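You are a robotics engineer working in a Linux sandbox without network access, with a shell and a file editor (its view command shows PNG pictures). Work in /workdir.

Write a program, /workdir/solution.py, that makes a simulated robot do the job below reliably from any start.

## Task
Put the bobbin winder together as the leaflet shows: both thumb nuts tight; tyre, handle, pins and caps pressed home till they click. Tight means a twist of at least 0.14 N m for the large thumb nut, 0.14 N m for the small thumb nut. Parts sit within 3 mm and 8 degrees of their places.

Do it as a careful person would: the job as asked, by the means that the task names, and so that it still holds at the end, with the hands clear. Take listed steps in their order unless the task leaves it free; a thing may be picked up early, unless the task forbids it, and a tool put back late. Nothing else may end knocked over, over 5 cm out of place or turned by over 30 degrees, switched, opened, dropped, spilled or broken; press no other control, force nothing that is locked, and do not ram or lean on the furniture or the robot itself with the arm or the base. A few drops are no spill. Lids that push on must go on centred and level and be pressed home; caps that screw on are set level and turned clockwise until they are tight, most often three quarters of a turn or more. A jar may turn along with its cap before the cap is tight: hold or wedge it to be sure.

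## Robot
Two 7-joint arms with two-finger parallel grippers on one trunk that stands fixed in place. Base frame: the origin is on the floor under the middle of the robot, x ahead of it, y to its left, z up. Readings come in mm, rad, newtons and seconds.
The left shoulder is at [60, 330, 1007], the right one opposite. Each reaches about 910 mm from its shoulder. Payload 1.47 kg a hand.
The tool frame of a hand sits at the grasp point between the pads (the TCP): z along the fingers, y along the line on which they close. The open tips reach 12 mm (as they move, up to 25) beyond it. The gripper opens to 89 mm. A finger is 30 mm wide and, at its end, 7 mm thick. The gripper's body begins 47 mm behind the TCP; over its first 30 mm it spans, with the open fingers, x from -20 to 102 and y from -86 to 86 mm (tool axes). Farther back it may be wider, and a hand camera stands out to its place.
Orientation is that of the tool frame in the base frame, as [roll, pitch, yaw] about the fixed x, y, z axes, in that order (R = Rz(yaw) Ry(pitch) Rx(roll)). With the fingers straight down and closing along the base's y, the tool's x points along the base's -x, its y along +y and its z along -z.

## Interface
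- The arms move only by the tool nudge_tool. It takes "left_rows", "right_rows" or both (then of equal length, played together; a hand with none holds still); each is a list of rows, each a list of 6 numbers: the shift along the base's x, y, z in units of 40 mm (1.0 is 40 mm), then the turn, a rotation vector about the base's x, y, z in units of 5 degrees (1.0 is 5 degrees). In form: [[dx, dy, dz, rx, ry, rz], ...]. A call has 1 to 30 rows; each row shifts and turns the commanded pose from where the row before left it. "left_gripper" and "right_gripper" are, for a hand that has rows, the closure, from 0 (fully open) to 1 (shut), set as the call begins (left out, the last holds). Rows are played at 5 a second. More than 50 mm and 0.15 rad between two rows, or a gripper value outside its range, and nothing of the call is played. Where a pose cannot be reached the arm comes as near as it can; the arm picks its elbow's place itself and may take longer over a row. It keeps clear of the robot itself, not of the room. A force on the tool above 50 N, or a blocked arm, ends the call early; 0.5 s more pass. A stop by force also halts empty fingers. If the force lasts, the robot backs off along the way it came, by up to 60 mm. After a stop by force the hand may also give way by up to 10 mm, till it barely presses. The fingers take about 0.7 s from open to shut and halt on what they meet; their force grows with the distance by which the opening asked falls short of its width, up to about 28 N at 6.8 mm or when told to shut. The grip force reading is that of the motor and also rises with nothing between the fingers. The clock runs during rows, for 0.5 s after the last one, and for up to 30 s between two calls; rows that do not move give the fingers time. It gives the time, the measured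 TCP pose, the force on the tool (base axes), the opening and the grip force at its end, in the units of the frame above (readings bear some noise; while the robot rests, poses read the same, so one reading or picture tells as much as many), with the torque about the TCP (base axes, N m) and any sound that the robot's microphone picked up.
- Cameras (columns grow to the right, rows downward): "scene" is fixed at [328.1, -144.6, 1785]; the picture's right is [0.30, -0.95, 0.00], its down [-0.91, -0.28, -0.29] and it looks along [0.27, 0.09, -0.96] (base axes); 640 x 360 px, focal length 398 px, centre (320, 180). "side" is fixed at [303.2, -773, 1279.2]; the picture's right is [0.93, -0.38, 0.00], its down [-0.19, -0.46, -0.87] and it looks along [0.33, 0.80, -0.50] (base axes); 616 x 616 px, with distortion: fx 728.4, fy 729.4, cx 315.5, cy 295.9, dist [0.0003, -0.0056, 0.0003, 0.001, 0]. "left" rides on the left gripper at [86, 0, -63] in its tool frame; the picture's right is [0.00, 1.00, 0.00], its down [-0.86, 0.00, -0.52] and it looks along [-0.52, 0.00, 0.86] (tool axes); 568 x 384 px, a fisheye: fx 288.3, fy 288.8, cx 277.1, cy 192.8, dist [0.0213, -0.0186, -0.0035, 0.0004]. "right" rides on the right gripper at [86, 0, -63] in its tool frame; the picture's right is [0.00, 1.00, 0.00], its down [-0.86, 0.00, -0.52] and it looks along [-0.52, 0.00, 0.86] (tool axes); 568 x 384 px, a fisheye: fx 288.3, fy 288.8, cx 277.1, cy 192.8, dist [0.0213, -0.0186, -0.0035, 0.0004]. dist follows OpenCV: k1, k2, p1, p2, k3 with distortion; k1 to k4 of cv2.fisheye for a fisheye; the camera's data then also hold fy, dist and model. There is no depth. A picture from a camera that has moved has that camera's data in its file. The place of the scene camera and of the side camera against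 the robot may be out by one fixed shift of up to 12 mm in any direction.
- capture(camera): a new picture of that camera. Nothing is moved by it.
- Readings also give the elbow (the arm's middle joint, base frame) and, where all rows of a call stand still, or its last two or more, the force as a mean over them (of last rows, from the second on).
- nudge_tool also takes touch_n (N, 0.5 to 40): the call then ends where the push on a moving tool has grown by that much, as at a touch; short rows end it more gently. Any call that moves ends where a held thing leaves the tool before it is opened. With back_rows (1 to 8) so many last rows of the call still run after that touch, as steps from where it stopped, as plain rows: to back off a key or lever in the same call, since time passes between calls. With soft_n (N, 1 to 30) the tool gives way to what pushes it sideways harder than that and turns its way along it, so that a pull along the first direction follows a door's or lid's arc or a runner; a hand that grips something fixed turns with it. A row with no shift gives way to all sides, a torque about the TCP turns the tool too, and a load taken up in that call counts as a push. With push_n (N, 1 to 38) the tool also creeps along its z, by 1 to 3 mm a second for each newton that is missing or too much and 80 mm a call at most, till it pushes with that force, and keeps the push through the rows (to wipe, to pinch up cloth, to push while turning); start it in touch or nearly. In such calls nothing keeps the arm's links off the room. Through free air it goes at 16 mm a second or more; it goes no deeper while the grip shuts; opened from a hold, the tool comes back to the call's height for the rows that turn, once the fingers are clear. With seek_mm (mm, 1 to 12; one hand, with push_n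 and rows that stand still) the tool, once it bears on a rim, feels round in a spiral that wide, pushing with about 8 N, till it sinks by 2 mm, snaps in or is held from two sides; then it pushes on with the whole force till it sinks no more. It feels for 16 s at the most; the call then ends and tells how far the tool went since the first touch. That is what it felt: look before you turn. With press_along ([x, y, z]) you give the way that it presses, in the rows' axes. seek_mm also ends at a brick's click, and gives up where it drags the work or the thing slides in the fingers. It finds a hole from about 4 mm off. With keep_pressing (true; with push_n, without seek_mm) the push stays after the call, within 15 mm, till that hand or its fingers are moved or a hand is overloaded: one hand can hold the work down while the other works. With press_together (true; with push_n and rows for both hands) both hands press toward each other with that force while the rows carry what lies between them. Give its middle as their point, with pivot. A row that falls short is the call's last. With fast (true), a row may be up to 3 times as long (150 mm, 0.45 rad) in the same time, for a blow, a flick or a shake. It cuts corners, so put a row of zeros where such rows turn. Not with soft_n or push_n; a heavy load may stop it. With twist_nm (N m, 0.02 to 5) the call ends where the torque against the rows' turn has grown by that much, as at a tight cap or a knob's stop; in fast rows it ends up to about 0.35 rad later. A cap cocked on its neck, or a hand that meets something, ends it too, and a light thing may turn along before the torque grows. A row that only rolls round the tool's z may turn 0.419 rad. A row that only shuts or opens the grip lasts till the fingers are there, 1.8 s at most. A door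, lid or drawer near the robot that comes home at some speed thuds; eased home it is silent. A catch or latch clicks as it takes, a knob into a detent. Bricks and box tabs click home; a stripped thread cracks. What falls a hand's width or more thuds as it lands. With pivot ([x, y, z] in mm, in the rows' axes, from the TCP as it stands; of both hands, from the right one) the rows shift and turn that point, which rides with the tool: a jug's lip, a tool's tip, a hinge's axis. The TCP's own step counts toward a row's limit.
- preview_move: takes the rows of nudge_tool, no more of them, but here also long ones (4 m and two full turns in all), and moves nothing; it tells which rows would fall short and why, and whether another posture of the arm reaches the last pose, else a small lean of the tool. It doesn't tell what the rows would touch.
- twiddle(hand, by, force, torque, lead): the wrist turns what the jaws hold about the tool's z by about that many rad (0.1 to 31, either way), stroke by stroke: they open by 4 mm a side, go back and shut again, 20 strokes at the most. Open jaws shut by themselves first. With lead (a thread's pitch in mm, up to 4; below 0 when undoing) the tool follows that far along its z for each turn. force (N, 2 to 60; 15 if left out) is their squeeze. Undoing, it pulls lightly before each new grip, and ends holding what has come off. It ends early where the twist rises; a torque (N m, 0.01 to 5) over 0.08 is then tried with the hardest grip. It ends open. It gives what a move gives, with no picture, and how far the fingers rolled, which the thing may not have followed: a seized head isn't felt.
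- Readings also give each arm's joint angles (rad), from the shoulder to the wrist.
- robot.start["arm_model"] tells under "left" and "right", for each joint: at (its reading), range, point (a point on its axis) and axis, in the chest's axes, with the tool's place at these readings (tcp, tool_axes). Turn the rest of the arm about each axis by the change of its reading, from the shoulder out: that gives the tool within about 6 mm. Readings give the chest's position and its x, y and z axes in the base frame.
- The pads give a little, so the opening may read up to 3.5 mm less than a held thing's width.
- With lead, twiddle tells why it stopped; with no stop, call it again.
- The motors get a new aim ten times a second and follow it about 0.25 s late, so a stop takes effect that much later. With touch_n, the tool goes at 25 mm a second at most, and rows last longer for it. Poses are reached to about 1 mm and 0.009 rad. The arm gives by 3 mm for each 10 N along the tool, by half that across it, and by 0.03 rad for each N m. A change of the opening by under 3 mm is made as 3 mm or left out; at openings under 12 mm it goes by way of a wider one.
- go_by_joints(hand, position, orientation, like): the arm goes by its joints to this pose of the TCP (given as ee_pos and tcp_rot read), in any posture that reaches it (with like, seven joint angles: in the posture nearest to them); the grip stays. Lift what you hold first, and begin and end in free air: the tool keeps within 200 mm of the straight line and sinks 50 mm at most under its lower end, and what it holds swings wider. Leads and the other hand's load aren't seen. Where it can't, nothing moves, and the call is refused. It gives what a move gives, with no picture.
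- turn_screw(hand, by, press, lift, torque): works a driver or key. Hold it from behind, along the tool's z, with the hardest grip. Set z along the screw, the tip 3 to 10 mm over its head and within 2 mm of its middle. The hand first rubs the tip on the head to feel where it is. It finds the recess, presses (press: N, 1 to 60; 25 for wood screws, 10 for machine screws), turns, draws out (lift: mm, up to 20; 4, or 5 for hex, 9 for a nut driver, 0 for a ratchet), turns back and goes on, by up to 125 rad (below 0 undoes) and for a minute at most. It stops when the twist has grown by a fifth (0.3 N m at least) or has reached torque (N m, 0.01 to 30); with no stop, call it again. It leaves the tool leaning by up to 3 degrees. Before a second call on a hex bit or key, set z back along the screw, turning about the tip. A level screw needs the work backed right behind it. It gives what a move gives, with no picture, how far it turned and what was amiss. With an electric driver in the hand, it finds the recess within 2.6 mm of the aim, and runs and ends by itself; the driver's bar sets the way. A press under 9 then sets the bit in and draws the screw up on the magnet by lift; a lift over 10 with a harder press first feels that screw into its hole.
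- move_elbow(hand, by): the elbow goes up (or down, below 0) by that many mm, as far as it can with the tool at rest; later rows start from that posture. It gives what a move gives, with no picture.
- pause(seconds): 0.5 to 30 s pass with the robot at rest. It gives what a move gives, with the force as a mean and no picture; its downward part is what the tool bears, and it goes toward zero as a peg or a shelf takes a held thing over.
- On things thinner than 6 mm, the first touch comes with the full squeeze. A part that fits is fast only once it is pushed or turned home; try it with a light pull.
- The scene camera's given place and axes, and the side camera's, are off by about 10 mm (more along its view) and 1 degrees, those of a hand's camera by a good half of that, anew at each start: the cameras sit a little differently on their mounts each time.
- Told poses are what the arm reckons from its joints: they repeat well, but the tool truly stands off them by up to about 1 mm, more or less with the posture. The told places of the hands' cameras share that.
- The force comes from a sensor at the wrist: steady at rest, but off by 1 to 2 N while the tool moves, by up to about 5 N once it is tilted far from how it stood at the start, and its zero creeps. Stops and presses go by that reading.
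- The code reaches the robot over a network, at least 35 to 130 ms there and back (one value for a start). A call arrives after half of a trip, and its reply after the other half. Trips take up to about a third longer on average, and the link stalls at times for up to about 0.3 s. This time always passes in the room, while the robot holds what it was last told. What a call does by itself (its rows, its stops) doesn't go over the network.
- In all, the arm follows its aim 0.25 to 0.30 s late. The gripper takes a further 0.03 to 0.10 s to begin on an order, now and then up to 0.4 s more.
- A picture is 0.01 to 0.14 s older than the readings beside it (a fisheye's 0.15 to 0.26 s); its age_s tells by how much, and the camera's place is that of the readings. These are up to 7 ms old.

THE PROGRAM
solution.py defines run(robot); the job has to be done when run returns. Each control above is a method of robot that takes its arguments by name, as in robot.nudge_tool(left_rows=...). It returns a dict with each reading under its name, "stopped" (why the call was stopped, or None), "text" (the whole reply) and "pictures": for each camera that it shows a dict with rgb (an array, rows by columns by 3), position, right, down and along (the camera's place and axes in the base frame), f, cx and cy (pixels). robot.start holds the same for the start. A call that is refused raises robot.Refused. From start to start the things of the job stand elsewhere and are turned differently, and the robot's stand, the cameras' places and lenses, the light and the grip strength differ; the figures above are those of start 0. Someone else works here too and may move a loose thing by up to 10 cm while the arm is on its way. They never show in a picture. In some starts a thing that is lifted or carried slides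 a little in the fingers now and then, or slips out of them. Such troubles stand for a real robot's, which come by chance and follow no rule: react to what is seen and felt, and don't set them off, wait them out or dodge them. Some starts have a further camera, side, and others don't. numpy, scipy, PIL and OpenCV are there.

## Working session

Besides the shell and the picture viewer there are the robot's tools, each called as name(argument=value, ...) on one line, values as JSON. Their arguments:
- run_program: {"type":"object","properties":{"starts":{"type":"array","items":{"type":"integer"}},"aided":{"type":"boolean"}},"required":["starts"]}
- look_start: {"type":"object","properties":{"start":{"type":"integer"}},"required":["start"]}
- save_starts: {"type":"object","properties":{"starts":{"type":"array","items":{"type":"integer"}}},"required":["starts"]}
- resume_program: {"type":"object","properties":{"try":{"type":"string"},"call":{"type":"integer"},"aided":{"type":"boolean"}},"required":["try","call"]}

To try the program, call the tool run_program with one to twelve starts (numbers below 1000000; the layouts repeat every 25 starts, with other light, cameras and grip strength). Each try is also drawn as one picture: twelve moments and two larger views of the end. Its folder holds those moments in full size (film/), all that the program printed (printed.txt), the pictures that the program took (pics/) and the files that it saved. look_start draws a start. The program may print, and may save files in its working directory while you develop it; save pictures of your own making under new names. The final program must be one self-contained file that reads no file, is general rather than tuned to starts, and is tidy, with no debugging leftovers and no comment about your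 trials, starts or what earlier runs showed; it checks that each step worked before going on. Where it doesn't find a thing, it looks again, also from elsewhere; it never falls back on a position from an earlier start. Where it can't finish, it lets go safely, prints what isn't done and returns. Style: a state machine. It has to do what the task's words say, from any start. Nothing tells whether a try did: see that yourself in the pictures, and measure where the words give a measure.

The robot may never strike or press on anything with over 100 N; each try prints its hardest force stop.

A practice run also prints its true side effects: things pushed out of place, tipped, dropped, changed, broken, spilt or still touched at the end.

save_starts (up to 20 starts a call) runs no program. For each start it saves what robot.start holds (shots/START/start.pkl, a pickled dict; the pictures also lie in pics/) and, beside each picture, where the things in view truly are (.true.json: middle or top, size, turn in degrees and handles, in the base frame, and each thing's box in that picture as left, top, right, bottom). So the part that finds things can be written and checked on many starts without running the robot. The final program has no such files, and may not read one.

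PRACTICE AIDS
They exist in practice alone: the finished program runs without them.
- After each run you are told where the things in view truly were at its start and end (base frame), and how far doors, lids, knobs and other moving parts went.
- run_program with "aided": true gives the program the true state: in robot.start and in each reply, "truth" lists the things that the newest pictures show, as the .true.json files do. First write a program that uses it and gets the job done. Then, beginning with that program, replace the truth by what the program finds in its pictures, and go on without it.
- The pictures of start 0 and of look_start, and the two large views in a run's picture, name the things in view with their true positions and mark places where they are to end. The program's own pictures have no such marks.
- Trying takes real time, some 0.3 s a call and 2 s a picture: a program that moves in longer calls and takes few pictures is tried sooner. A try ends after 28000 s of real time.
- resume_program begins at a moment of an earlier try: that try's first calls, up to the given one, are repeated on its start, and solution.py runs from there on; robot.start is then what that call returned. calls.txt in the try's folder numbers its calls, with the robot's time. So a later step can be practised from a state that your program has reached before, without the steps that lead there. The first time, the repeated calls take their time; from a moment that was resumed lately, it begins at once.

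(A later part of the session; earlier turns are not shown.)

```bash
cd /workdir && cat src/s70_plan.py
```

```text
from s60_arm import *
# ----------------------------------------------------------------------------
# Choosing a grip
# ----------------------------------------------------------------------------

LEANS = np.r_[0:61:5, 70:151:10]
DEPTHS = (-2.5, -1.5, -0.5, 0.5, 1.5, 2.25, 3, 3.75, 4.5, 6, 8, 11)
SPIN_STEP = 7.5
SPIN_ROTS = spin(np.radians(np.arange(0, 360, SPIN_STEP)), 2)
HOVER = 45.0
PRESS_START = 4.0
TIP_GAP = 0.6


@dataclass(eq=False)
class Grip:
    """The tool's pose in a part's own frame, with the jaws closing across the part's axis."""

    lean: float
    tool: Pose
    width: float
    cost: float = 0.0
    gaps: tuple = ((4.0, 0.0), (2.5, 1.0))  # room beside each open jaw, and what it costs to have so little


def covered(ends):
    """The length and the middle of what lies on the pad of a stretch (two points, across the pad and from its tip)."""
    low, high = 0.0, 1.0
    for a, b, least, most in zip(ends[0], ends[1], (3 - PAD_HALF, 0.5), (PAD_HALF - 3, PAD_LENGTH - 8)):
        first, second = sorted((bound - a) / (b - a + 1e-9) for bound in (least, most))
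        low, high = max(low, first), min(high, second)
    return max(high - low, 0) * norm(ends[1] - ends[0]), ends[0] + (low + high) / 2 * (ends[1] - ends[0])


@cache
def grips_of(kind):
    """The ways in which the pads can lie on this kind of part; the dearest ones pinch it short of its middle."""
    shape, grips = kind.shape, []
    band = np.array(kind.band) - shape.height / 2
    radius = np.hypot(*shape.skin[:, :2].T)
    width = 2 * radius[(shape.skin[:, 2] > band[0] + 0.05) & (shape.skin[:, 2] < band[1] - 0.05)].max()
    proud = shape.skin[np.abs(shape.skin[:, 1]) > width / 2 + 0.4][::3]
    tip = tip_reach(width)
    for lean, aside, depth in itertools.product(np.unique(np.r_[LEANS, -LEANS]), range(-16, 17, 4), DEPTHS):
        rot = hand_frame(0, lean)
        tool = Pose(UP * band.mean() - rot @ [aside, 0, tip - depth], rot)
        others = tool.into(proud)
        if np.any((np.abs(others[:, 0]) < PAD_HALF + 1.5) & (others[:, 2] < tip + 1.5)):
            continue
        for short, cost in ((0.0, 0.0), (0.16 * width, 4.0))[:1 + (60 <= abs(lean) <= 130)]:
            ends = tool.into(band[:, None] * UP - short * np.sign(lean) * level(0))
            hold, middle = covered(np.c_[ends[:, 0], tip - ends[:, 2]])
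            if hold >= min(2.0, 0.7 * np.ptp(band)):
                cost += 4 * max(1 - hold / min(np.ptp(band), 12), 0) ** 2
                cost += (middle[0] / 16) ** 2 + (middle[0] / 11) ** 4 + 4 * np.exp(-middle[1] / 2.0)
                grips.append(Grip(lean, tool, width, cost))
                break
    return grips


@cache
def presses_of(kind):
    """Poses with the lower edge of the finger tips a little above the middle of the face that takes the push."""
    height, width = kind.push_face
    point = UP * (height - kind.shape.height / 2 + PRESS_START)
    frames = [(lean, hand_frame(0, lean)) for lean in range(-40, 41, 5)]
    return [Grip(lean, Pose(point - rot @ [-PAD_HALF * np.sign(lean), 0, tip_reach(width)], rot), width,
                 gaps=((0.0, 0.0),)) for lean, rot in frames]


@dataclass(eq=False)
class Stance:
    """A pose of the tool at a body, how wide the jaws may open there, and how far round the body it may be turned."""

    arm: Arm
    body: Body
    grip: Grip
    pose: Pose
    opening: float
    cost: float
    sweep: float = 0.0


class Stances:
    """All ways to set an arm's hand round any of some bodies: a row for each grip, a column for each body and spin.

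    `costs` begins as an estimate that is never too high; `settle` brings an entry nearer to its true cost.
    """

    TIP_KEYS = np.array([[x, y, 0] for x in (-PAD_HALF, 0, PAD_HALF) for y in (0, 9.5)])
    HAND_KEYS = np.r_[box_corners((101,), (-20, 20), (-71,)), box_corners((-26,), (-52, 0, 52), (-47,)),
                      [[-59, 0, -84]]]

    def __init__(self, arm, room, relief, bodies, grips, extras):
        self.arm, self.room, self.relief, self.bodies, self.grips = arm, room, relief, bodies, grips
        self.frames = np.concatenate([np.array([*across(body.axis), body.axis]).T @ SPIN_ROTS for body in bodies])
        self.centres = np.repeat([body.centre for body in bodies], len(SPIN_ROTS), 0)
        self.grip_costs = np.array([grip.cost for grip in grips])
        self.leans = np.array([grip.lean for grip in grips])
        self.costs = np.full((len(grips), len(self.frames)), np.inf, np.float32)
        for lean in np.unique(self.leans):
            self._estimate(np.flatnonzero(self.leans == lean))
        self.costs += extras
        self.reached, self.settled, self.own = set(), {}, {}

    def _estimate(self, rows):
        """Costs for some grips of one lean, from the tool's tilt, the arm's stretch and a few points of the hand."""
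        grip, joints = self.grips[rows[0]], self.arm.joints
        rots = self.frames @ grip.tool.rot
        cols = np.flatnonzero((rots[:, 2, 2] < -cosd(62)) & (np.abs(rots[:, 2, 1]) < 0.6)
                              & (joints.stretch(self.centres + self.frames @ grip.tool.p, rots) < joints.SPAN + 25))
        rots = rots[cols]
        tools = [self.grips[row].tool.p for row in rows]
        places = self.centres[cols] + np.einsum('cij,gj->gci', self.frames[cols], tools)
        stretch = np.maximum(*(joints.stretch(places + UP * up, rots) for up in (0, HOVER)))
        keys = self.TIP_KEYS + [0, grip.width / 2, tip_reach(grip.width)]
        keys = np.r_[keys, keys * [1, -1, 1], self.HAND_KEYS] @ rots.transpose(0, 2, 1)
        free = self.relief.gap(places.astype(np.float32)[:, :, None] + keys.astype(np.float32), 1) > TIP_GAP
        costs = (np.degrees(np.arccos(np.minimum(-rots[:, 2, 2], 1))) / 35) ** 2 + (rots[:, 2, 1] / 0.25) ** 2
        costs = costs + (np.maximum(stretch - joints.SPAN + 25, 0) / 18) ** 2
        self.costs[np.ix_(rows, cols)] = np.where(free & (stretch < joints.SPAN), costs, np.inf)

    def settle(self, row, col):
        grip, body = self.grips[row], self.bodies[col // len(SPIN_ROTS)]
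        pose = Pose(self.centres[col], self.frames[col]) @ grip.tool
        if (grip.lean, col) not in self.reached:
            self.reached.add((grip.lean, col))
            strain = max(self.arm.posture(pose.shifted(UP * up), self.room)[1] for up in (0, HOVER + 20))
            self.costs[self.leans == grip.lean, col] += 0.4 * strain
        else:
            opening, cost = self._fit_hand(pose, grip, body)
            self.costs[row, col] += cost
            self.settled[row, col] = Stance(self.arm, body, grip, pose, opening, float(self.costs[row, col]))

    def best(self, row, limit=np.inf):
        """The cheapest stance with this grip, or None."""
        while self.costs[row].min() < limit:
            col = int(self.costs[row].argmin())
            if (row, col) in self.settled:
                return self.settled[row, col]
            self.settle(row, col)
        return None

    def best_sweep(self, steps):
        """The cheapest stance from which the hand can turn clockwise by so many steps, or None."""
        spans = (np.arange(len(SPIN_ROTS))[:, None] - np.arange(steps + 1)) % len(SPIN_ROTS)
        totals = self.costs[:, spans].max(2) + self.grip_costs[:, None]
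        while np.isfinite(totals.min()):
            row, start = np.unravel_index(totals.argmin(), totals.shape)
            cols = spans[start]
            open_cols = [col for col in cols if (row, col) not in self.settled]
            if not open_cols:
                opening = min(self.settled[row, col].opening for col in cols)
                return replace(self.settled[row, start], opening=opening, cost=totals[row, start],
                               sweep=steps * SPIN_STEP)
            self.settle(row, max(open_cols, key=lambda col: self.costs[row, col]))
            totals[row] = self.costs[row, spans].max(1) + self.grip_costs[row]
        return None

    def _fit_hand(self, pose, grip, body):
        """The best opening for coming straight down round the body, and a cost for how tight that is."""
        if body not in self.own:
            self.own[body] = Relief(body.centre, 150, 0).add_points(body.points())
        own, relief = self.own[body], self.relief
        shut = pose.out(hand_points(grip.width)[0])
        for gap, cost in grip.gaps:
            fingers, rest = (pose.out(points) for points in hand_points(grip.width + 2 * gap))
            swept = np.r_[fingers, shut]
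            if (relief.gap(swept, 1) > TIP_GAP and relief.gap(rest, 6) > 4
                    and own.gap(fingers, 1) > 0.5 and own.gap(rest, 3) > 2):
                cost += 1.5 * (relief.gap(swept, 2) < TIP_GAP) + 0.8 * (relief.gap(swept, 4) < TIP_GAP)
                cost += 0.4 * (relief.gap(swept, 1) < 1.4) + 1.0 * (relief.gap(rest, 12) < 9)
                return grip.width + 2 * gap, cost
        return grip.width, np.inf


@dataclass(eq=False)
class Carry:
    """A plan to take a body and set it down elsewhere, with the same grip."""

    take: Stance
    put: Stance
    cost: float


def best_carry(takes, puts, limit):
    """A grip that serves at both ends and costs little, or None; the longer the search, the less choosy it gets."""
    bounds = takes.grip_costs + takes.costs.min(1) + (puts.costs.min(1) if puts else 0)
    best = None
    for count, row in enumerate(np.argsort(bounds)):
        if bounds[row] + 0.015 * count >= limit:
            break
        spare = limit - takes.grip_costs[row]
        take = takes.best(row, spare - (puts.costs[row].min() if puts else 0))
        put = take and (puts.best(row, spare - take.cost) if puts else replace(take, cost=0))
        if put:
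            limit = takes.grip_costs[row] + take.cost + put.cost
            best = Carry(take, put, limit)
    return best


def cheapest(plans):
    return min((plan for plan in plans if plan), key=lambda plan: plan.cost, default=None)


# ----------------------------------------------------------------------------
# Planning the moves
# ----------------------------------------------------------------------------


def layings(kind, spot, tilts, step=30):
    """The part on this spot, at these tilts and in all headings."""
    axes = [level(yaw) * sind(tilt) + UP * cosd(tilt)
            for tilt in tilts for yaw in range(0, 360 if 0 < tilt < 180 else 1, step)]
    return [Body(kind.shape, spot + UP * kind.shape.depth(axis), axis, kind) for axis in axes]


def standings(kind, spot):
    """Poses on this spot from which the part comes to stand when it is let go, each with a cost."""
    bodies = layings(kind, spot, [0, min(0.55 * kind.shape.tipping, 35)], 45)
    return {body: 0.0 if body is bodies[0] else 3.0 for body in bodies}


def topplings(kind, spot):
    """Poses on or just over this spot from which an overturned part comes to lie on its side, each with a cost."""
    side = min(kind.shape.rests, key=lambda tilt: abs(tilt - 90))
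    return {replace(body, centre=body.centre + UP * drop): short / 5 + drop / 2 for short in (0, 5, 10)
            for body in layings(kind, spot, [side + short], 45) for drop in (0, 2.5, 5)}


class Planner:
    """Plans for one body in the room as it is now. After misses some noise in the costs makes it try other ways."""

    FAIR, WORST = 8.0, 24.0     # costs of a carry
    AIM = unit([-0.36, 0.0, 0.93])

    def __init__(self, arms, room, body, misses=0):
        self.arms, self.room, self.body = arms, room, body
        random = np.random.default_rng(misses)
        self.noise = lambda *size: random.uniform(0, min(0.8 * misses, 2.5), size)

    def stances(self, options, grips=None, without=()):
        """For each arm, the stances round any of these bodies (a dict that gives a cost for each)."""
        bodies, grips = list(options), grips or grips_of(self.body.kind)
        relief = self.room.relief(bodies[0].centre, without=[self.body, *without])
        extras = np.repeat(list(options.values()), len(SPIN_ROTS))
        extras = extras + self.noise(len(extras)) + self.noise(len(grips), 1)
        return [Stances(arm, self.room, relief, bodies, grips, extras) for arm in self.arms]

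    def takes(self, body, without=()):
        both_ways = body.kind.reversible and body.axis[2] < 0.5
        return self.stances(dict.fromkeys([body, replace(body, axis=-body.axis)][:1 + both_ways], 0), without=without)

    def carry(self, takes, puts, limit=WORST):
        best = None
        for take, put in sorted(zip(takes, puts), key=lambda pair: pair[0].costs.min()):
            best = best_carry(take, put, best.cost if best else limit) or best
        return best

    def grasp_cost(self, without=()):
        """What it costs just to get hold of the body."""
        plan = self.carry(self.takes(self.body, without), [None] * len(self.arms))
        return plan.cost if plan else self.WORST

    def free_spots(self):
        """Level places on the table or on a board with room all round, the handiest first."""
        room = self.room
        relief = room.relief(room.base.p - [100, 0, 0], np.array([200, 450]), [self.body])
        grid = ground_grid(*zip(relief.corner, relief.corner + relief.heights.shape), 0, 1)
        grid[..., 2] = relief.heights
        rough = cv2.morphologyEx(relief.heights, cv2.MORPH_GRADIENT, disc_kernel(1)) > 0.5
        rough |= (relief.heights > room.table + BOARD_THICK + 0.5) | (grid[..., 0] < room.front + 25)
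        spare = ndimage.distance_transform_edt(np.pad(~rough, 1))[1:-1, 1:-1] - self.body.shape.size
        costs = np.maximum(35 - spare, 0) / 8 + np.abs(grid[..., 0] - room.front - 100) / 60
        costs += np.abs(grid[..., 1] - room.base.p[1]) / 250
        costs[spare < 6] = np.inf
        for _ in range(3):
            if np.isfinite(costs.min()):
                spot = grid[np.unravel_index(costs.argmin(), costs.shape)]
                costs[np.linalg.norm(grid - spot, axis=2) < 90] = np.inf
                yield spot

    def first_carry(self, goal):
        """The carry to the goal, or else to a place on the table from which the part gets there better; or None.

        A part that can stand is stood up first, since only then its axis is known well enough.
        """
        body, takes = self.body, self.takes(self.body)
        if not self.carry(takes, [None] * len(takes)):
            return None
        if angle(body.axis, UP) > 135:
            plans = (self.carry(takes, self.stances(topplings(body.kind, spot))) for spot in self.free_spots())
            return next(filter(None, plans), None) or self.aside()
        stand_up = body.shape.rests[0] == 0 and angle(body.axis, UP) > 4
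        puts = None if stand_up else self.stances({goal: 0})
        direct = puts and self.carry(takes, puts, self.FAIR)
        if direct:
            return direct
        for spot in self.free_spots():
            aims = self.stances(standings(body.kind, spot)) if stand_up else puts
            direct = self.carry(takes, aims)
            if direct and direct.cost < self.FAIR + 2 * stand_up:
                return direct
            plan = self._by_way_of(spot, takes, aims, direct.cost - 2 if direct else self.WORST) or direct
            if plan:
                return plan
        return self.carry(takes, self.stances({goal: 0})) or self.aside()

    def _by_way_of(self, spot, takes, aims, limit):
        """The first of two carries that lead to the aims by way of the spot, each cheaper than the limit."""
        stops = layings(self.body.kind, spot, [tilt for tilt in self.body.shape.rests if tilt < 135])
        onward = {stop: self.carry(self.takes(stop), aims, min(limit, 14)) for stop in stops}
        least = min((plan.cost for plan in onward.values() if plan), default=None)
        if least is None:
            return None
        stops = {stop: plan.cost - least for stop, plan in onward.items() if plan and plan.cost < least + 2.5}
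        return self.carry(takes, self.stances(stops), limit)

    def restings(self, spot, drops=(0,)):
        """Poses in which the part may be left on this spot; the nearer to upright and to the ground, the cheaper."""
        return {replace(body, centre=body.centre + UP * drop): angle(body.axis, UP) / 25 + drop
                for body in layings(self.body.kind, spot, self.body.shape.rests, 45) for drop in drops}

    def aside(self):
        """A carry that only takes the part to a free spot, or None."""
        takes = self.takes(self.body)
        plans = (self.carry(takes, self.stances(self.restings(spot)), self.WORST + 8) for spot in self.free_spots())
        return next(filter(None, plans), None)

    def turn_over(self):
        """A carry that leaves the part on its edge, tipped so that it falls onto its other face; or None."""
        takes = self.stances({replace(self.body, axis=-self.body.axis): 0})
        for spot in self.free_spots():
            bodies = layings(self.body.kind, spot, range(60, 91, 5))
            tipped = {body: (angle(body.axis, UP) - 60) / 4 for body in bodies}
            plan = self.carry(takes, self.stances(tipped), self.WORST + 8)
            if plan:
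                return plan
        return None

    def put_down(self, arm):
        """A stance that sets the body, as the arm holds it, on a free spot; or None."""
        held = arm.held
        grips = [Grip(0, Pose(held.centre, np.array([*across(held.axis), held.axis]).T).inverse(), arm.width)]
        plans = (self.stances(self.restings(spot, (0, 2, 5)), grips)[self.arms.index(arm)].best(0)
                 for spot in self.free_spots())
        return next(filter(None, plans), None)

    def _coaxial(self):
        return [other for other in self.room.mounted() if norm((other.centre - self.body.centre)[:2]) < 2]

    def press(self):
        """A stance for pressing on the body with the finger tips, or None."""
        options = self.stances({self.body: 0}, presses_of(self.body.kind), self._coaxial())
        return cheapest(stances.best(row) for stances in options for row in range(len(stances.grips)))

    def sweep(self, wanted):
        """A stance from which the body can be turned clockwise, as far as wanted if that can be; or None."""
        above = [other for other in self._coaxial() if other.centre[2] > self.body.centre[2]]
        grips = [grip for grip in grips_of(self.body.kind) if abs(grip.lean) <= 35 and grip.cost < 3]
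        options, steps = self.stances({self.body: 0}, grips, above), int(np.ceil(wanted / SPIN_STEP))
        plans = [stances.best_sweep(count) for stances in options for count in {min(steps, n) for n in (14, 10, 6, 3)}]
        return cheapest(plan and replace(plan, cost=plan.cost - plan.sweep / 15) for plan in plans)

    def viewpoints(self, arm):
        """Two poses from which the arm's camera sees the body closely, aslant, and from different sides."""
        body, room = self.body, self.room
        relief, others = room.relief(body.centre), room.relief(body.centre, without=[body, *self._coaxial()])
        cloud, options = np.concatenate(hand_points(0))[::3], []
        for aside, lean, roll in itertools.product(range(-60, 61, 30), (5, 20, 35, 50), range(-140, 141, 70)):
            rot = hand_frame(arm.joints.azimuth(body.centre) + aside, lean, roll)
            pose, sight = aimed(body.centre, rot, 135 + 0.7 * body.shape.size, self.AIM), rot @ self.AIM
            lift = max(18 - relief.gap(pose.out(cloud), 8), 0)
            pose = pose.shifted(-sight * lift / max(abs(sight[2]), 0.3))
            if lift < 60 and relief.gap(pose.out(cloud), 8) > 12:
                hidden = others.gap(body.centre - sight * np.arange(body.shape.radius + 4, 120.0)[:, None], 3) < 0
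                cost = 0.4 * arm.posture(pose, room)[1] + ((angle(sight, -UP) - 40) / 14) ** 2 + lift / 15 + 3 * hidden
                options.append((cost + abs(roll) / 140 + self.noise(), pose, sight))
        options = [option for option in options if np.isfinite(option[0])]
        pairs = [(a[0] + b[0] + (max(60 - angle(a[2], b[2]), 0) / 12) ** 2, a[1], b[1])
                 for a, b in itertools.combinations(options, 2)]
        return list(min(pairs, key=lambda pair: pair[0])[1:]) if pairs else []
```

```bash
cd /workdir && cat src/s25_parts.py src/s45_room.py src/s40_kin.py
```

```text
from s20_shape import *
# ----------------------------------------------------------------------------
# The kit
# ----------------------------------------------------------------------------


class Colour(Enum):
    """The logarithms of red and of blue over green, against the black of the base, and how much they vary."""

    STEEL = (0.0, -0.02, 0.14)
    CREAM = (-0.02, -0.06, 0.12)
    DARK = (-0.05, 0.07, 0.19)
    BRASS = (0.22, -0.75, 0.25)
    RED = (0.98, -0.04, 0.28)
    ORANGE = (0.52, -0.29, 0.13)
    BEECH = (0.40, -0.34, 0.11)
    BOARD = (0.25, -0.26, 0.13)
    GREEN = (-0.73, -0.41, 0.25)
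    BLUE = (-0.24, 0.61, 0.25)

    def likeness(self, hue):
        return np.exp(-0.5 * ((hue - np.float32(self.value[:2])) ** 2).sum(-1) / self.value[2] ** 2)


@dataclass(eq=False)
class Kind:
    """A kind of part: its shape, the stretch of its height that may be gripped, and its colours."""

    name: str
    shape: Shape
    band: tuple
    colours: tuple
    reversible: bool = False
    push_face: tuple = None     # height of the face that is pressed, and the opening of the jaws for it
    stem: float = 0.0           # width of a stem above that face, by which the jaws keep the part upright


def mirrored(half, height):
    """A profile whose upper half mirrors this lower half."""
    return Shape(half + [(r, height - z) for r, z in reversed(half)])


def rod(radius, height, chamfer):
    return Shape([(0, 0), (radius, 0), (radius, height - chamfer), (radius - chamfer, height), (0, height)])


def tube(bore, radius, height):
    return mirrored([(bore, 0), (radius, 0)], height)


SPACER = Kind('spacer', tube(4.3, 9.9, 10), (0.7, 9.3), (Colour.BRASS,), True)
SPINDLE = Kind('bobbin spindle', Shape([(4.4, 0), (13, 0), (13, 2), (10, 2), (10, 19.7), (8.5, 21.2), (2.4, 21.2),
                                        (2.4, 42.2), (1.7, 43), (0, 43), (0, 17), (4.4, 17)]),
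               (4, 19.7), (Colour.STEEL,))
TYRE = Kind('rubber tyre', mirrored([(10.1, 0), (13.8, 0), (15, 2.2)], 9), (2.2, 6.8), (Colour.ORANGE,), True, (9, 22))
WHEEL = Kind('drive wheel', Shape([(4.2, 0), (10, 0), (10, 1), (44, 1), (45, 2), (45, 11), (44, 12), (14.8, 12),
                                   (14.8, 24), (4.2, 24)]), (14, 24), (Colour.RED,))
LARGE_NUT = Kind('large thumb nut', Shape([(3.8, 0), (8, 0), (8, 4), (12.9, 4), (12.9, 14), (3.8, 14)]),
                 (4, 14), (Colour.STEEL,))
HANDLE = Kind('crank handle', Shape([(2.8, 0), (8, 0), (8, 13.5), (9, 26), (8, 33), (4, 36), (0, 36), (0, 15),
                                     (2.8, 15)]), (17, 31), (Colour.BEECH,), False, (36, 0))
DISC = Kind('tension disc', mirrored([(3.6, 0), (6, 0), (13, 1.3)], 5), (1.3, 3.7), (Colour.STEEL,), True)
SPRING = Kind('tension spring', tube(4.7, 6.5, 12), (0, 12), (Colour.DARK,), True)
SMALL_NUT = Kind('small thumb nut', Shape([(3.1, 0), (7, 0), (7, 3.3), (10.8, 3.3), (10.8, 13), (3.1, 13)]),
                 (3.3, 13), (Colour.BRASS,))
SPOOL_PIN = Kind('spool pin', Shape([(0, 0), (1.8, 0), (2.5, 0.8), (2.5, 12), (11, 12), (11, 22), (2.5, 22),
                                     (2.5, 78), (1.7, 79), (0, 79)]), (12, 22), (Colour.STEEL,), False, (22, 14), 5)
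GUIDE = Kind('thread guide', Shape([(0, 0), (1.5, 0), (2.2, 0.8), (2.2, 11.7), (7, 11.7), (7, 26.7), (2.8, 29.2),
                                    (2.8, 33.7), (4, 33.7), (7, 36.2), (4.8, 40.2), (7, 44.2), (4.5, 47.7),
                                    (0, 47.7)]), (11.7, 26.7), (Colour.BRASS, Colour.CREAM), False, (47.7, 0))
FELT = Kind('felt pad', tube(3.9, 16.8, 4), (0, 4), (Colour.GREEN,), True)
BOBBIN = Kind('brass bobbin', mirrored([(2.9, 0), (10, 0), (10, 0.8), (3.7, 0.8)], 12), (0, 12), (Colour.BRASS,), True)
SPOOL = Kind('cotton spool', mirrored([(3.4, 0), (14.1, 0), (14.1, 3.2), (13.1, 3.2)], 43), (28, 43),
             (Colour.CREAM, Colour.BRASS), True)
BOBBIN_CAP = Kind('bobbin cap', Shape([(2.6, 0), (8, 0), (8, 11.7), (5, 15), (0, 15), (0, 10), (2.6, 10)]),
                  (0, 11.7), (Colour.BLUE,), False, (15, 0))
SPOOL_CAP = Kind('spool cap', Shape([(2.6, 0), (13.1, 0), (13.1, 10.4), (0, 10.4), (0, 8), (2.6, 8)]),
                 (0, 10.4), (Colour.CREAM,), False, (10.4, 0))

CRANK_PIN = rod(2.5, 14, 0.7)
CRANK_RADIUS = 33.0
WHEEL_FACE = 12.0

# What stands on the base, in the frame of its top.
WHEEL_POST, SPINDLE_POST, TENSION_POST = (0.0, -60.0), (0.1, 0.6), (-32.0, 58.0)
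GUIDE_SOCKET, SPOOL_SOCKET = (40.0, 40.0), (30.0, 92.0)
CRANK_HEADING = -90.0
CRANK_POST = tuple(WHEEL_POST + CRANK_RADIUS * level(CRANK_HEADING)[:2])
FIXTURES = {
    WHEEL_POST: rod(4, 47.2, 1.2),
    SPINDLE_POST: rod(4, 25.6, 1.2),
    TENSION_POST: Shape([(0, 0), (8.8, 0), (8.8, 10), (3, 10), (3, 42.4), (2.1, 43.4), (0, 43.4)]),
    GUIDE_SOCKET: Shape([(2.6, 0), (7, 0), (7, 11.6), (6.4, 12.2), (2.6, 12.2)]),
    SPOOL_SOCKET: Shape([(3.1, 0), (9, 0), (9, 11.5), (8.4, 12.1), (3.1, 12.1)]),
}


class Finish(Enum):
    REST = auto()
    CLICK = auto()
    SCREW = auto()


@dataclass(eq=False)
class Step:
    """Where a part goes: the heights of its foot over the base as it first meets its place, and when it is home."""

    kind: Kind
    post: tuple
    entry: float
    seat: float
    finish: Finish = Finish.REST
    pitch: float = 0.0


LEAFLET = (
    Step(SPACER, SPINDLE_POST, 25.6, 0),
    Step(SPACER, WHEEL_POST, 47.2, 0),
    Step(SPINDLE, SPINDLE_POST, 25.6, 10),
    Step(TYRE, SPINDLE_POST, 31.2, 12.3, Finish.CLICK),
    Step(WHEEL, WHEEL_POST, 47.2, 10),
    Step(LARGE_NUT, WHEEL_POST, 47.2, 34, Finish.SCREW, 1.25),
    Step(HANDLE, CRANK_POST, 36, 22, Finish.CLICK),
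    Step(DISC, TENSION_POST, 43.4, 10),
    Step(DISC, TENSION_POST, 43.4, 15),
    Step(SPRING, TENSION_POST, 43.4, 20),
    Step(SMALL_NUT, TENSION_POST, 43.4, 32, Finish.SCREW, 1.0),
    Step(SPOOL_PIN, SPOOL_SOCKET, 12.1, 0, Finish.CLICK),
    Step(GUIDE, GUIDE_SOCKET, 12.2, 0.5, Finish.CLICK),
    Step(FELT, SPOOL_SOCKET, 79, 22),
    Step(BOBBIN, SPINDLE_POST, 53, 31.2),
    Step(SPOOL, SPOOL_SOCKET, 79, 26),
    Step(BOBBIN_CAP, SPINDLE_POST, 53, 43.2, Finish.CLICK),
    Step(SPOOL_CAP, SPOOL_SOCKET, 79, 69, Finish.CLICK),
)
KINDS = tuple(dict.fromkeys(step.kind for step in LEAFLET))  #DEV
from s35_base import *
from s40_kin import *
# ----------------------------------------------------------------------------
# The room as a map of heights, and the hand as a cloud of points
# ----------------------------------------------------------------------------

BOARD_HALF = np.array([130.0, 120.0])
BOARD_THICK = 8.0
PEG, SOCKET = rod(3.5, 7, 0.8), tube(3, 8, 12)
BOSS = Shape([(0, 0), (6, 0), (6, 8), (2.5, 8), (2.5, 14), (0, 14)])
BOARD_PEGS = (
    {(-95, -85): BOSS, (-95, -25): BOSS, (-95, 30): PEG, (-20, -70): BOSS, (-20, 0): PEG,
     (75, -70): SOCKET, (75, 0): PEG, (75, 70): SOCKET},
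    {(-95, 87): PEG, (-95, 25): PEG, (-95, -89): PEG, (-25, 87): PEG, (-25, 25): PEG, (65, -48): PEG},
)


@dataclass(eq=False)
class Body:
    """A turned thing in the room; a part of the kit has a kind, and a wheel also the direction of its crank."""

    shape: Shape
    centre: np.ndarray
    axis: np.ndarray
    kind: Kind = None
    crank: np.ndarray = None

    @property
    def foot(self):
        return self.centre - self.axis * self.shape.height / 2

    def moved(self, pose):
        crank = None if self.crank is None else pose.rot @ self.crank
        return Body(self.shape, pose.out(self.centre), pose.rot @ self.axis, self.kind, crank)

    def crank_pin(self):
        centre = self.foot + CRANK_RADIUS * self.crank + (WHEEL_FACE + CRANK_PIN.height / 2) * self.axis
        return Body(CRANK_PIN, centre, self.axis)

    def points(self):
        points = place(self.shape.skin, self.centre, self.axis)
        return points if self.crank is None else np.r_[points, self.crank_pin().points()]


def standing(shape, pose, spot, lift=0.0, kind=None):
    """A body that stands at this spot of a level frame."""
    return Body(shape, pose.out([*spot, lift + shape.height / 2]), UP, kind)


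class Relief:
    """Heights on a millimetre grid round a place."""

    def __init__(self, middle, half, floor):
        self.corner, self.floor = np.round(np.asarray(middle[:2]) - half), floor
        self.heights = np.full((2 * np.broadcast_to(half, 2)).astype(int), floor, np.float32)
        self.grown = {}

    def cells(self, points):
        index = (points[..., :2] - self.corner + 0.5).astype(np.int32)
        return (np.clip(index[..., 0], 0, self.heights.shape[0] - 1),
                np.clip(index[..., 1], 0, self.heights.shape[1] - 1))

    def add_points(self, points):
        np.maximum.at(self.heights, self.cells(points), points[:, 2].astype(np.float32))
        return self

    def add_plate(self, top, half):
        corners = top.out(rectangle(half))
        mask = np.zeros(self.heights.shape, np.uint8)
        cv2.fillConvexPoly(mask, np.round((corners[:, :2] - self.corner)[:, ::-1] * 16).astype(np.int32), 1, shift=4)
        self.heights[mask > 0] = np.maximum(self.heights[mask > 0], top.p[2])

    def under(self, points, margin=0):
        """The greatest height within this margin of each point; the least, for a margin below 0."""
        if margin not in self.grown:
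            self.grown[margin] = (cv2.dilate if margin >= 0 else cv2.erode)(self.heights, disc_kernel(abs(margin)))
        return self.grown[margin][self.cells(points)]

    def gap(self, points, margin):
        """How far the lowest of these points (along the last axis but one) stays above the heights."""
        return (points[..., 2] - self.under(points, margin)).min(-1)


class Room:
    """All that is known of the work place."""

    def __init__(self, base):
        self.base = base
        self.table = base.p[2] - BASE_THICK
        self.boards = []        # (pose of the top, pegs)
        self.bulky = np.zeros((0, 3))
        self.front = -np.inf    # where the table ends toward the robot
        self.loose = []
        self.fixtures = [standing(shape, base, spot) for spot, shape in FIXTURES.items()]
        self.fitted = {}        # step: body

    def mounted(self):
        return self.fixtures + list(self.fitted.values())

    def move_base(self, base):
        for body in self.mounted():
            vars(body).update(vars(body.moved(base @ self.base.inverse())))
        self.base = base

    def part(self, kind):
        """The fitted part of this kind, or None."""
        return next((body for body in self.fitted.values() if body.kind is kind), None)

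    def seat_of(self, step):
        """The step's part as it is to end; the handle goes where the wheel's crank is."""
        post = step.post
        if post is CRANK_POST and self.part(WHEEL):
            post = self.base.into(self.part(WHEEL).crank_pin().centre)[:2]
        return standing(step.kind.shape, self.base, post, step.seat, step.kind)

    def pegs(self):
        return [standing(shape, top, spot) for top, pegs in self.boards for spot, shape in pegs.items()]

    def rims(self):
        """The corners of the rectangles that the base and the boards show."""
        rims = [self.base.out(rectangle(half, z))
                for half, z in ((LINE_HALF, 0), (BASE_HALF, 0), (BASE_HALF, -BASE_THICK))]
        return rims + [top.out(rectangle(BOARD_HALF, z)) for top, _ in self.boards for z in (0, -BOARD_THICK)]

    def ground(self, middle, half):
        """The table with the boards and the base's plate."""
        relief = Relief(middle, half, self.table)
        for top, _ in self.boards:
            relief.add_plate(top, BOARD_HALF)
        relief.add_plate(self.base, BASE_HALF)
        return relief

    def relief(self, middle, half=280, without=()):
        relief = self.ground(middle, half)
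        inside = (np.abs(self.bulky[:, :2] - middle[:2]) < half).all(1)
        for shift in itertools.product((0, 1), (0, 1), (0,)):
            relief.add_points(self.bulky[inside] + shift)
        for body in self.mounted() + self.pegs() + self.loose:
            if body not in without and (np.abs(body.centre[:2] - middle[:2]) < half).all():
                relief.add_points(body.points())
        return relief

    def overview(self):
        return self.relief(self.base.p, np.array([450, 850]))


def prism(outline, half, spacing):
    """Points on a prism: its outline (n x 2) gives the last two coordinates, and it spans +-half in the first."""
    outline = np.array(outline, float)
    rim = np.concatenate([np.linspace(a, b, int(np.ceil(norm(b - a) / spacing)), endpoint=False)
                          for a, b in zip(outline, np.roll(outline, -1, 0))])
    grid = np.stack(np.meshgrid(*(np.arange(lo, hi, spacing) for lo, hi in zip(rim.min(0), rim.max(0)))), -1)
    face = np.array([p for p in grid.reshape(-1, 2)
                     if cv2.pointPolygonTest(outline.astype(np.float32), tuple(p), True) > spacing / 2]).reshape(-1, 2)
    layers = np.linspace(-half, half, int(np.ceil(2 * half / spacing)) + 1)
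    return np.concatenate([np.c_[np.full(len(rim), x), rim] for x in layers]
                          + [np.c_[np.full(len(face), x), face] for x in (-half, half)])


PAD_HALF, PAD_LENGTH = 16.0, 38.0
FINGER = np.r_[prism([(0, 0), (7, 0), (7, -PAD_LENGTH), (0, -PAD_LENGTH)], PAD_HALF, 3.6),
               prism([(8, -8), (12, -8), (12, -PAD_LENGTH), (8, -PAD_LENGTH)], 11, 4.5)]
KNUCKLE = prism([(7, -38), (18, -38), (32, -60), (53, -72), (12, -72)], 17, 10)
HOUSING = np.concatenate([
    prism([(-26, -47), (26, -47), (38, -85), (38, -155), (-38, -155), (-38, -85)], 52, 14),
    prism([(-36, -84), (-59, -84), (-59, -122), (-36, -122)], 17, 12),
    prism([(78, -84), (101, -71), (111, -92), (89, -105), (38, -135), (38, -110)], 20, 10),
    prism([(-45, -155), (45, -155), (45, -290), (-45, -290)], 45, 30)])[:, [1, 0, 2]]


@lru_cache(64)
def hand_points(width):
    """Points of the fingers, and of the rest of the hand, in the tool's frame."""
    shift = np.array([0, width / 2, tip_reach(width)])
    fingers, knuckles = (np.r_[part + shift, (part + shift) * [1, -1, 1]] for part in (FINGER, KNUCKLE))
    return fingers, np.r_[knuckles, HOUSING]
from s10_geom import *
# ----------------------------------------------------------------------------
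# The arm's joints
# ----------------------------------------------------------------------------


def spin(angles, axis):
    """Rotation matrices about the y (1) or z (2) axis, for angles in rad."""
    angles = np.asarray(angles, float)
    i, j = (2, 0) if axis == 1 else (0, 1)
    rot = np.zeros(angles.shape + (3, 3))
    rot[..., axis, axis] = 1
    rot[..., i, i] = rot[..., j, j] = np.cos(angles)
    rot[..., j, i] = np.sin(angles)
    rot[..., i, j] = -np.sin(angles)
    return rot


class Kinematics:
    """Forward and closed-form inverse kinematics of one arm."""

    UPPER = np.array([52.5, 0.0, 293.0])
    FORE = np.array([-77.5, 0.0, 342.5])
    HAND = np.array([-76.0, 0.0, 246.8])
    TOOL = np.diag([-1.0, -1.0, 1.0])
    SPAN = 640.0

    def __init__(self, model, chest):
        self.shoulder = np.array(model['point'][0]) + chest
        self.sense = np.array([np.sign(model['axis'][0][2]), 1.0] * 4)[:7]
        self.limits = np.array(model['range'])

    def azimuth(self, point):
        return heading(point - self.shoulder)

    def stretch(self, p, rot):
        """How far the wrist has to be from the shoulder at least."""
        z = rot[..., 2]
        back = p - self.HAND[2] * z - self.shoulder
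        along = (back * z).sum(-1)
        aside = np.sqrt(np.maximum((back * back).sum(-1) - along ** 2, 0))
        return np.hypot(along, aside + self.HAND[0])

    def forward(self, q):
        """The tool's pose, the elbow and the wrist."""
        a = q * self.sense
        rot = spin(a[0], 2) @ spin(a[1], 1) @ spin(a[2], 2)
        elbow = self.shoulder + rot @ self.UPPER
        rot = rot @ spin(a[3], 1)
        wrist = elbow + rot @ self.FORE
        rot = rot @ spin(a[4], 2) @ spin(a[5], 1)
        return Pose(wrist + rot @ self.HAND, rot @ spin(a[6], 2) @ self.TOOL), elbow, wrist

    def way(self, start, angles, goal, count):
        """The poses that the tool passes from the start while the joints go evenly from these angles to the goal."""
        poses = [self.forward(q)[0] for q in np.linspace(angles, goal, count)]
        return [pose.shifted(share * (start.p - poses[0].p)) for pose, share in zip(poses, np.linspace(1, 0, count))]

    def postures(self, pose):
        """Joint angles that reach the pose, with their elbows and wrists."""
        a7 = np.tile(np.radians(np.arange(-166.0, 167.0, 2.0)), 2)
        side = np.repeat([1.0, -1.0], len(a7) // 2)
        r6 = pose.rot @ self.TOOL @ spin(-a7, 2)
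        reach = pose.p - r6 @ self.HAND - self.shoulder
        far = np.linalg.norm(reach, axis=1)
        upper, fore = norm(self.UPPER), norm(self.FORE)
        bend = np.arccos(np.clip((far ** 2 - upper ** 2 - fore ** 2) / (2 * upper * fore), -1, 1))
        a4 = bend + np.arctan2(self.UPPER[0], self.UPPER[2]) - np.arctan2(self.FORE[0], self.FORE[2])
        r4 = spin(a4, 1)
        local = unit(self.UPPER + r4 @ self.FORE)
        local_y = np.broadcast_to(level(90), local.shape)
        local_frame = np.stack([local, local_y, cross(local, local_y)], -1)
        forearm = np.einsum('nij,ni->nj', local_frame, r4[:, :, 2])
        out = unit(reach)
        left = unit(cross(UP, out))
        high = cross(out, left)
        axis6 = r6[:, :, 1]
        c, s = (axis6 * high).sum(1) * forearm[:, 2], -(axis6 * left).sum(1) * forearm[:, 2]
        ratio = -(axis6 * out).sum(1) * forearm[:, 0] / (np.hypot(c, s) + 1e-9)
        swivel = np.arctan2(s, c) + side * np.arccos(np.clip(ratio, -1, 1))
        y = left * np.cos(swivel)[:, None] + high * np.sin(swivel)[:, None]
        r3 = np.stack([out, y, cross(out, y)], -1) @ local_frame.transpose(0, 2, 1)
        wrist = (r3 @ r4).transpose(0, 2, 1) @ r6
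        a5 = np.arctan2(-wrist[:, 0, 1], wrist[:, 1, 1])
        a6 = np.arctan2(-wrist[:, 2, 0], wrist[:, 2, 2])
        flip = np.where((r3[:, :2, 2] * out[:, :2]).sum(1) < 0, -1.0, 1.0)
        a1 = np.arctan2(flip * r3[:, 1, 2], flip * r3[:, 0, 2])
        a2 = flip * np.arccos(np.clip(r3[:, 2, 2], -1, 1))
        a3 = np.arctan2(flip * r3[:, 2, 1], -flip * r3[:, 2, 0])
        q = np.stack([a1, a2, a3, a4, a5, a6, a7], 1) * self.sense
        good = (far < self.SPAN + 6) & (np.abs(ratio) <= 1)
        good &= ((q > self.limits[:, 0] + 0.15) & (q < self.limits[:, 1] - 0.15)).all(1)
        return q[good], (self.shoulder + r3 @ self.UPPER)[good], (self.shoulder + reach)[good], swivel[good]

    def posture(self, pose, floor):
        """The most comfortable posture (elbow up, wrist above the floor) and its strain, or None."""
        q, elbow, wrist, swivel = self.postures(pose)
        if not len(q):
            return None, np.inf
        strain = (wrap(np.degrees(swivel)) / 50) ** 2 + (q[:, 2] / 1.8) ** 2 + (q[:, 4] / 1.6) ** 2
        strain += (np.maximum(np.abs(q[:, 6]) - 2.1, 0) / 0.35) ** 2 + (np.maximum(0.8 - q[:, 3], 0) / 0.25) ** 2
        strain += 100 * (np.minimum(elbow[:, 2] - 60, wrist[:, 2]) < floor)
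        best = int(strain.argmin())
        return (q[best], strain[best]) if strain[best] < 8 else (None, np.inf)
```

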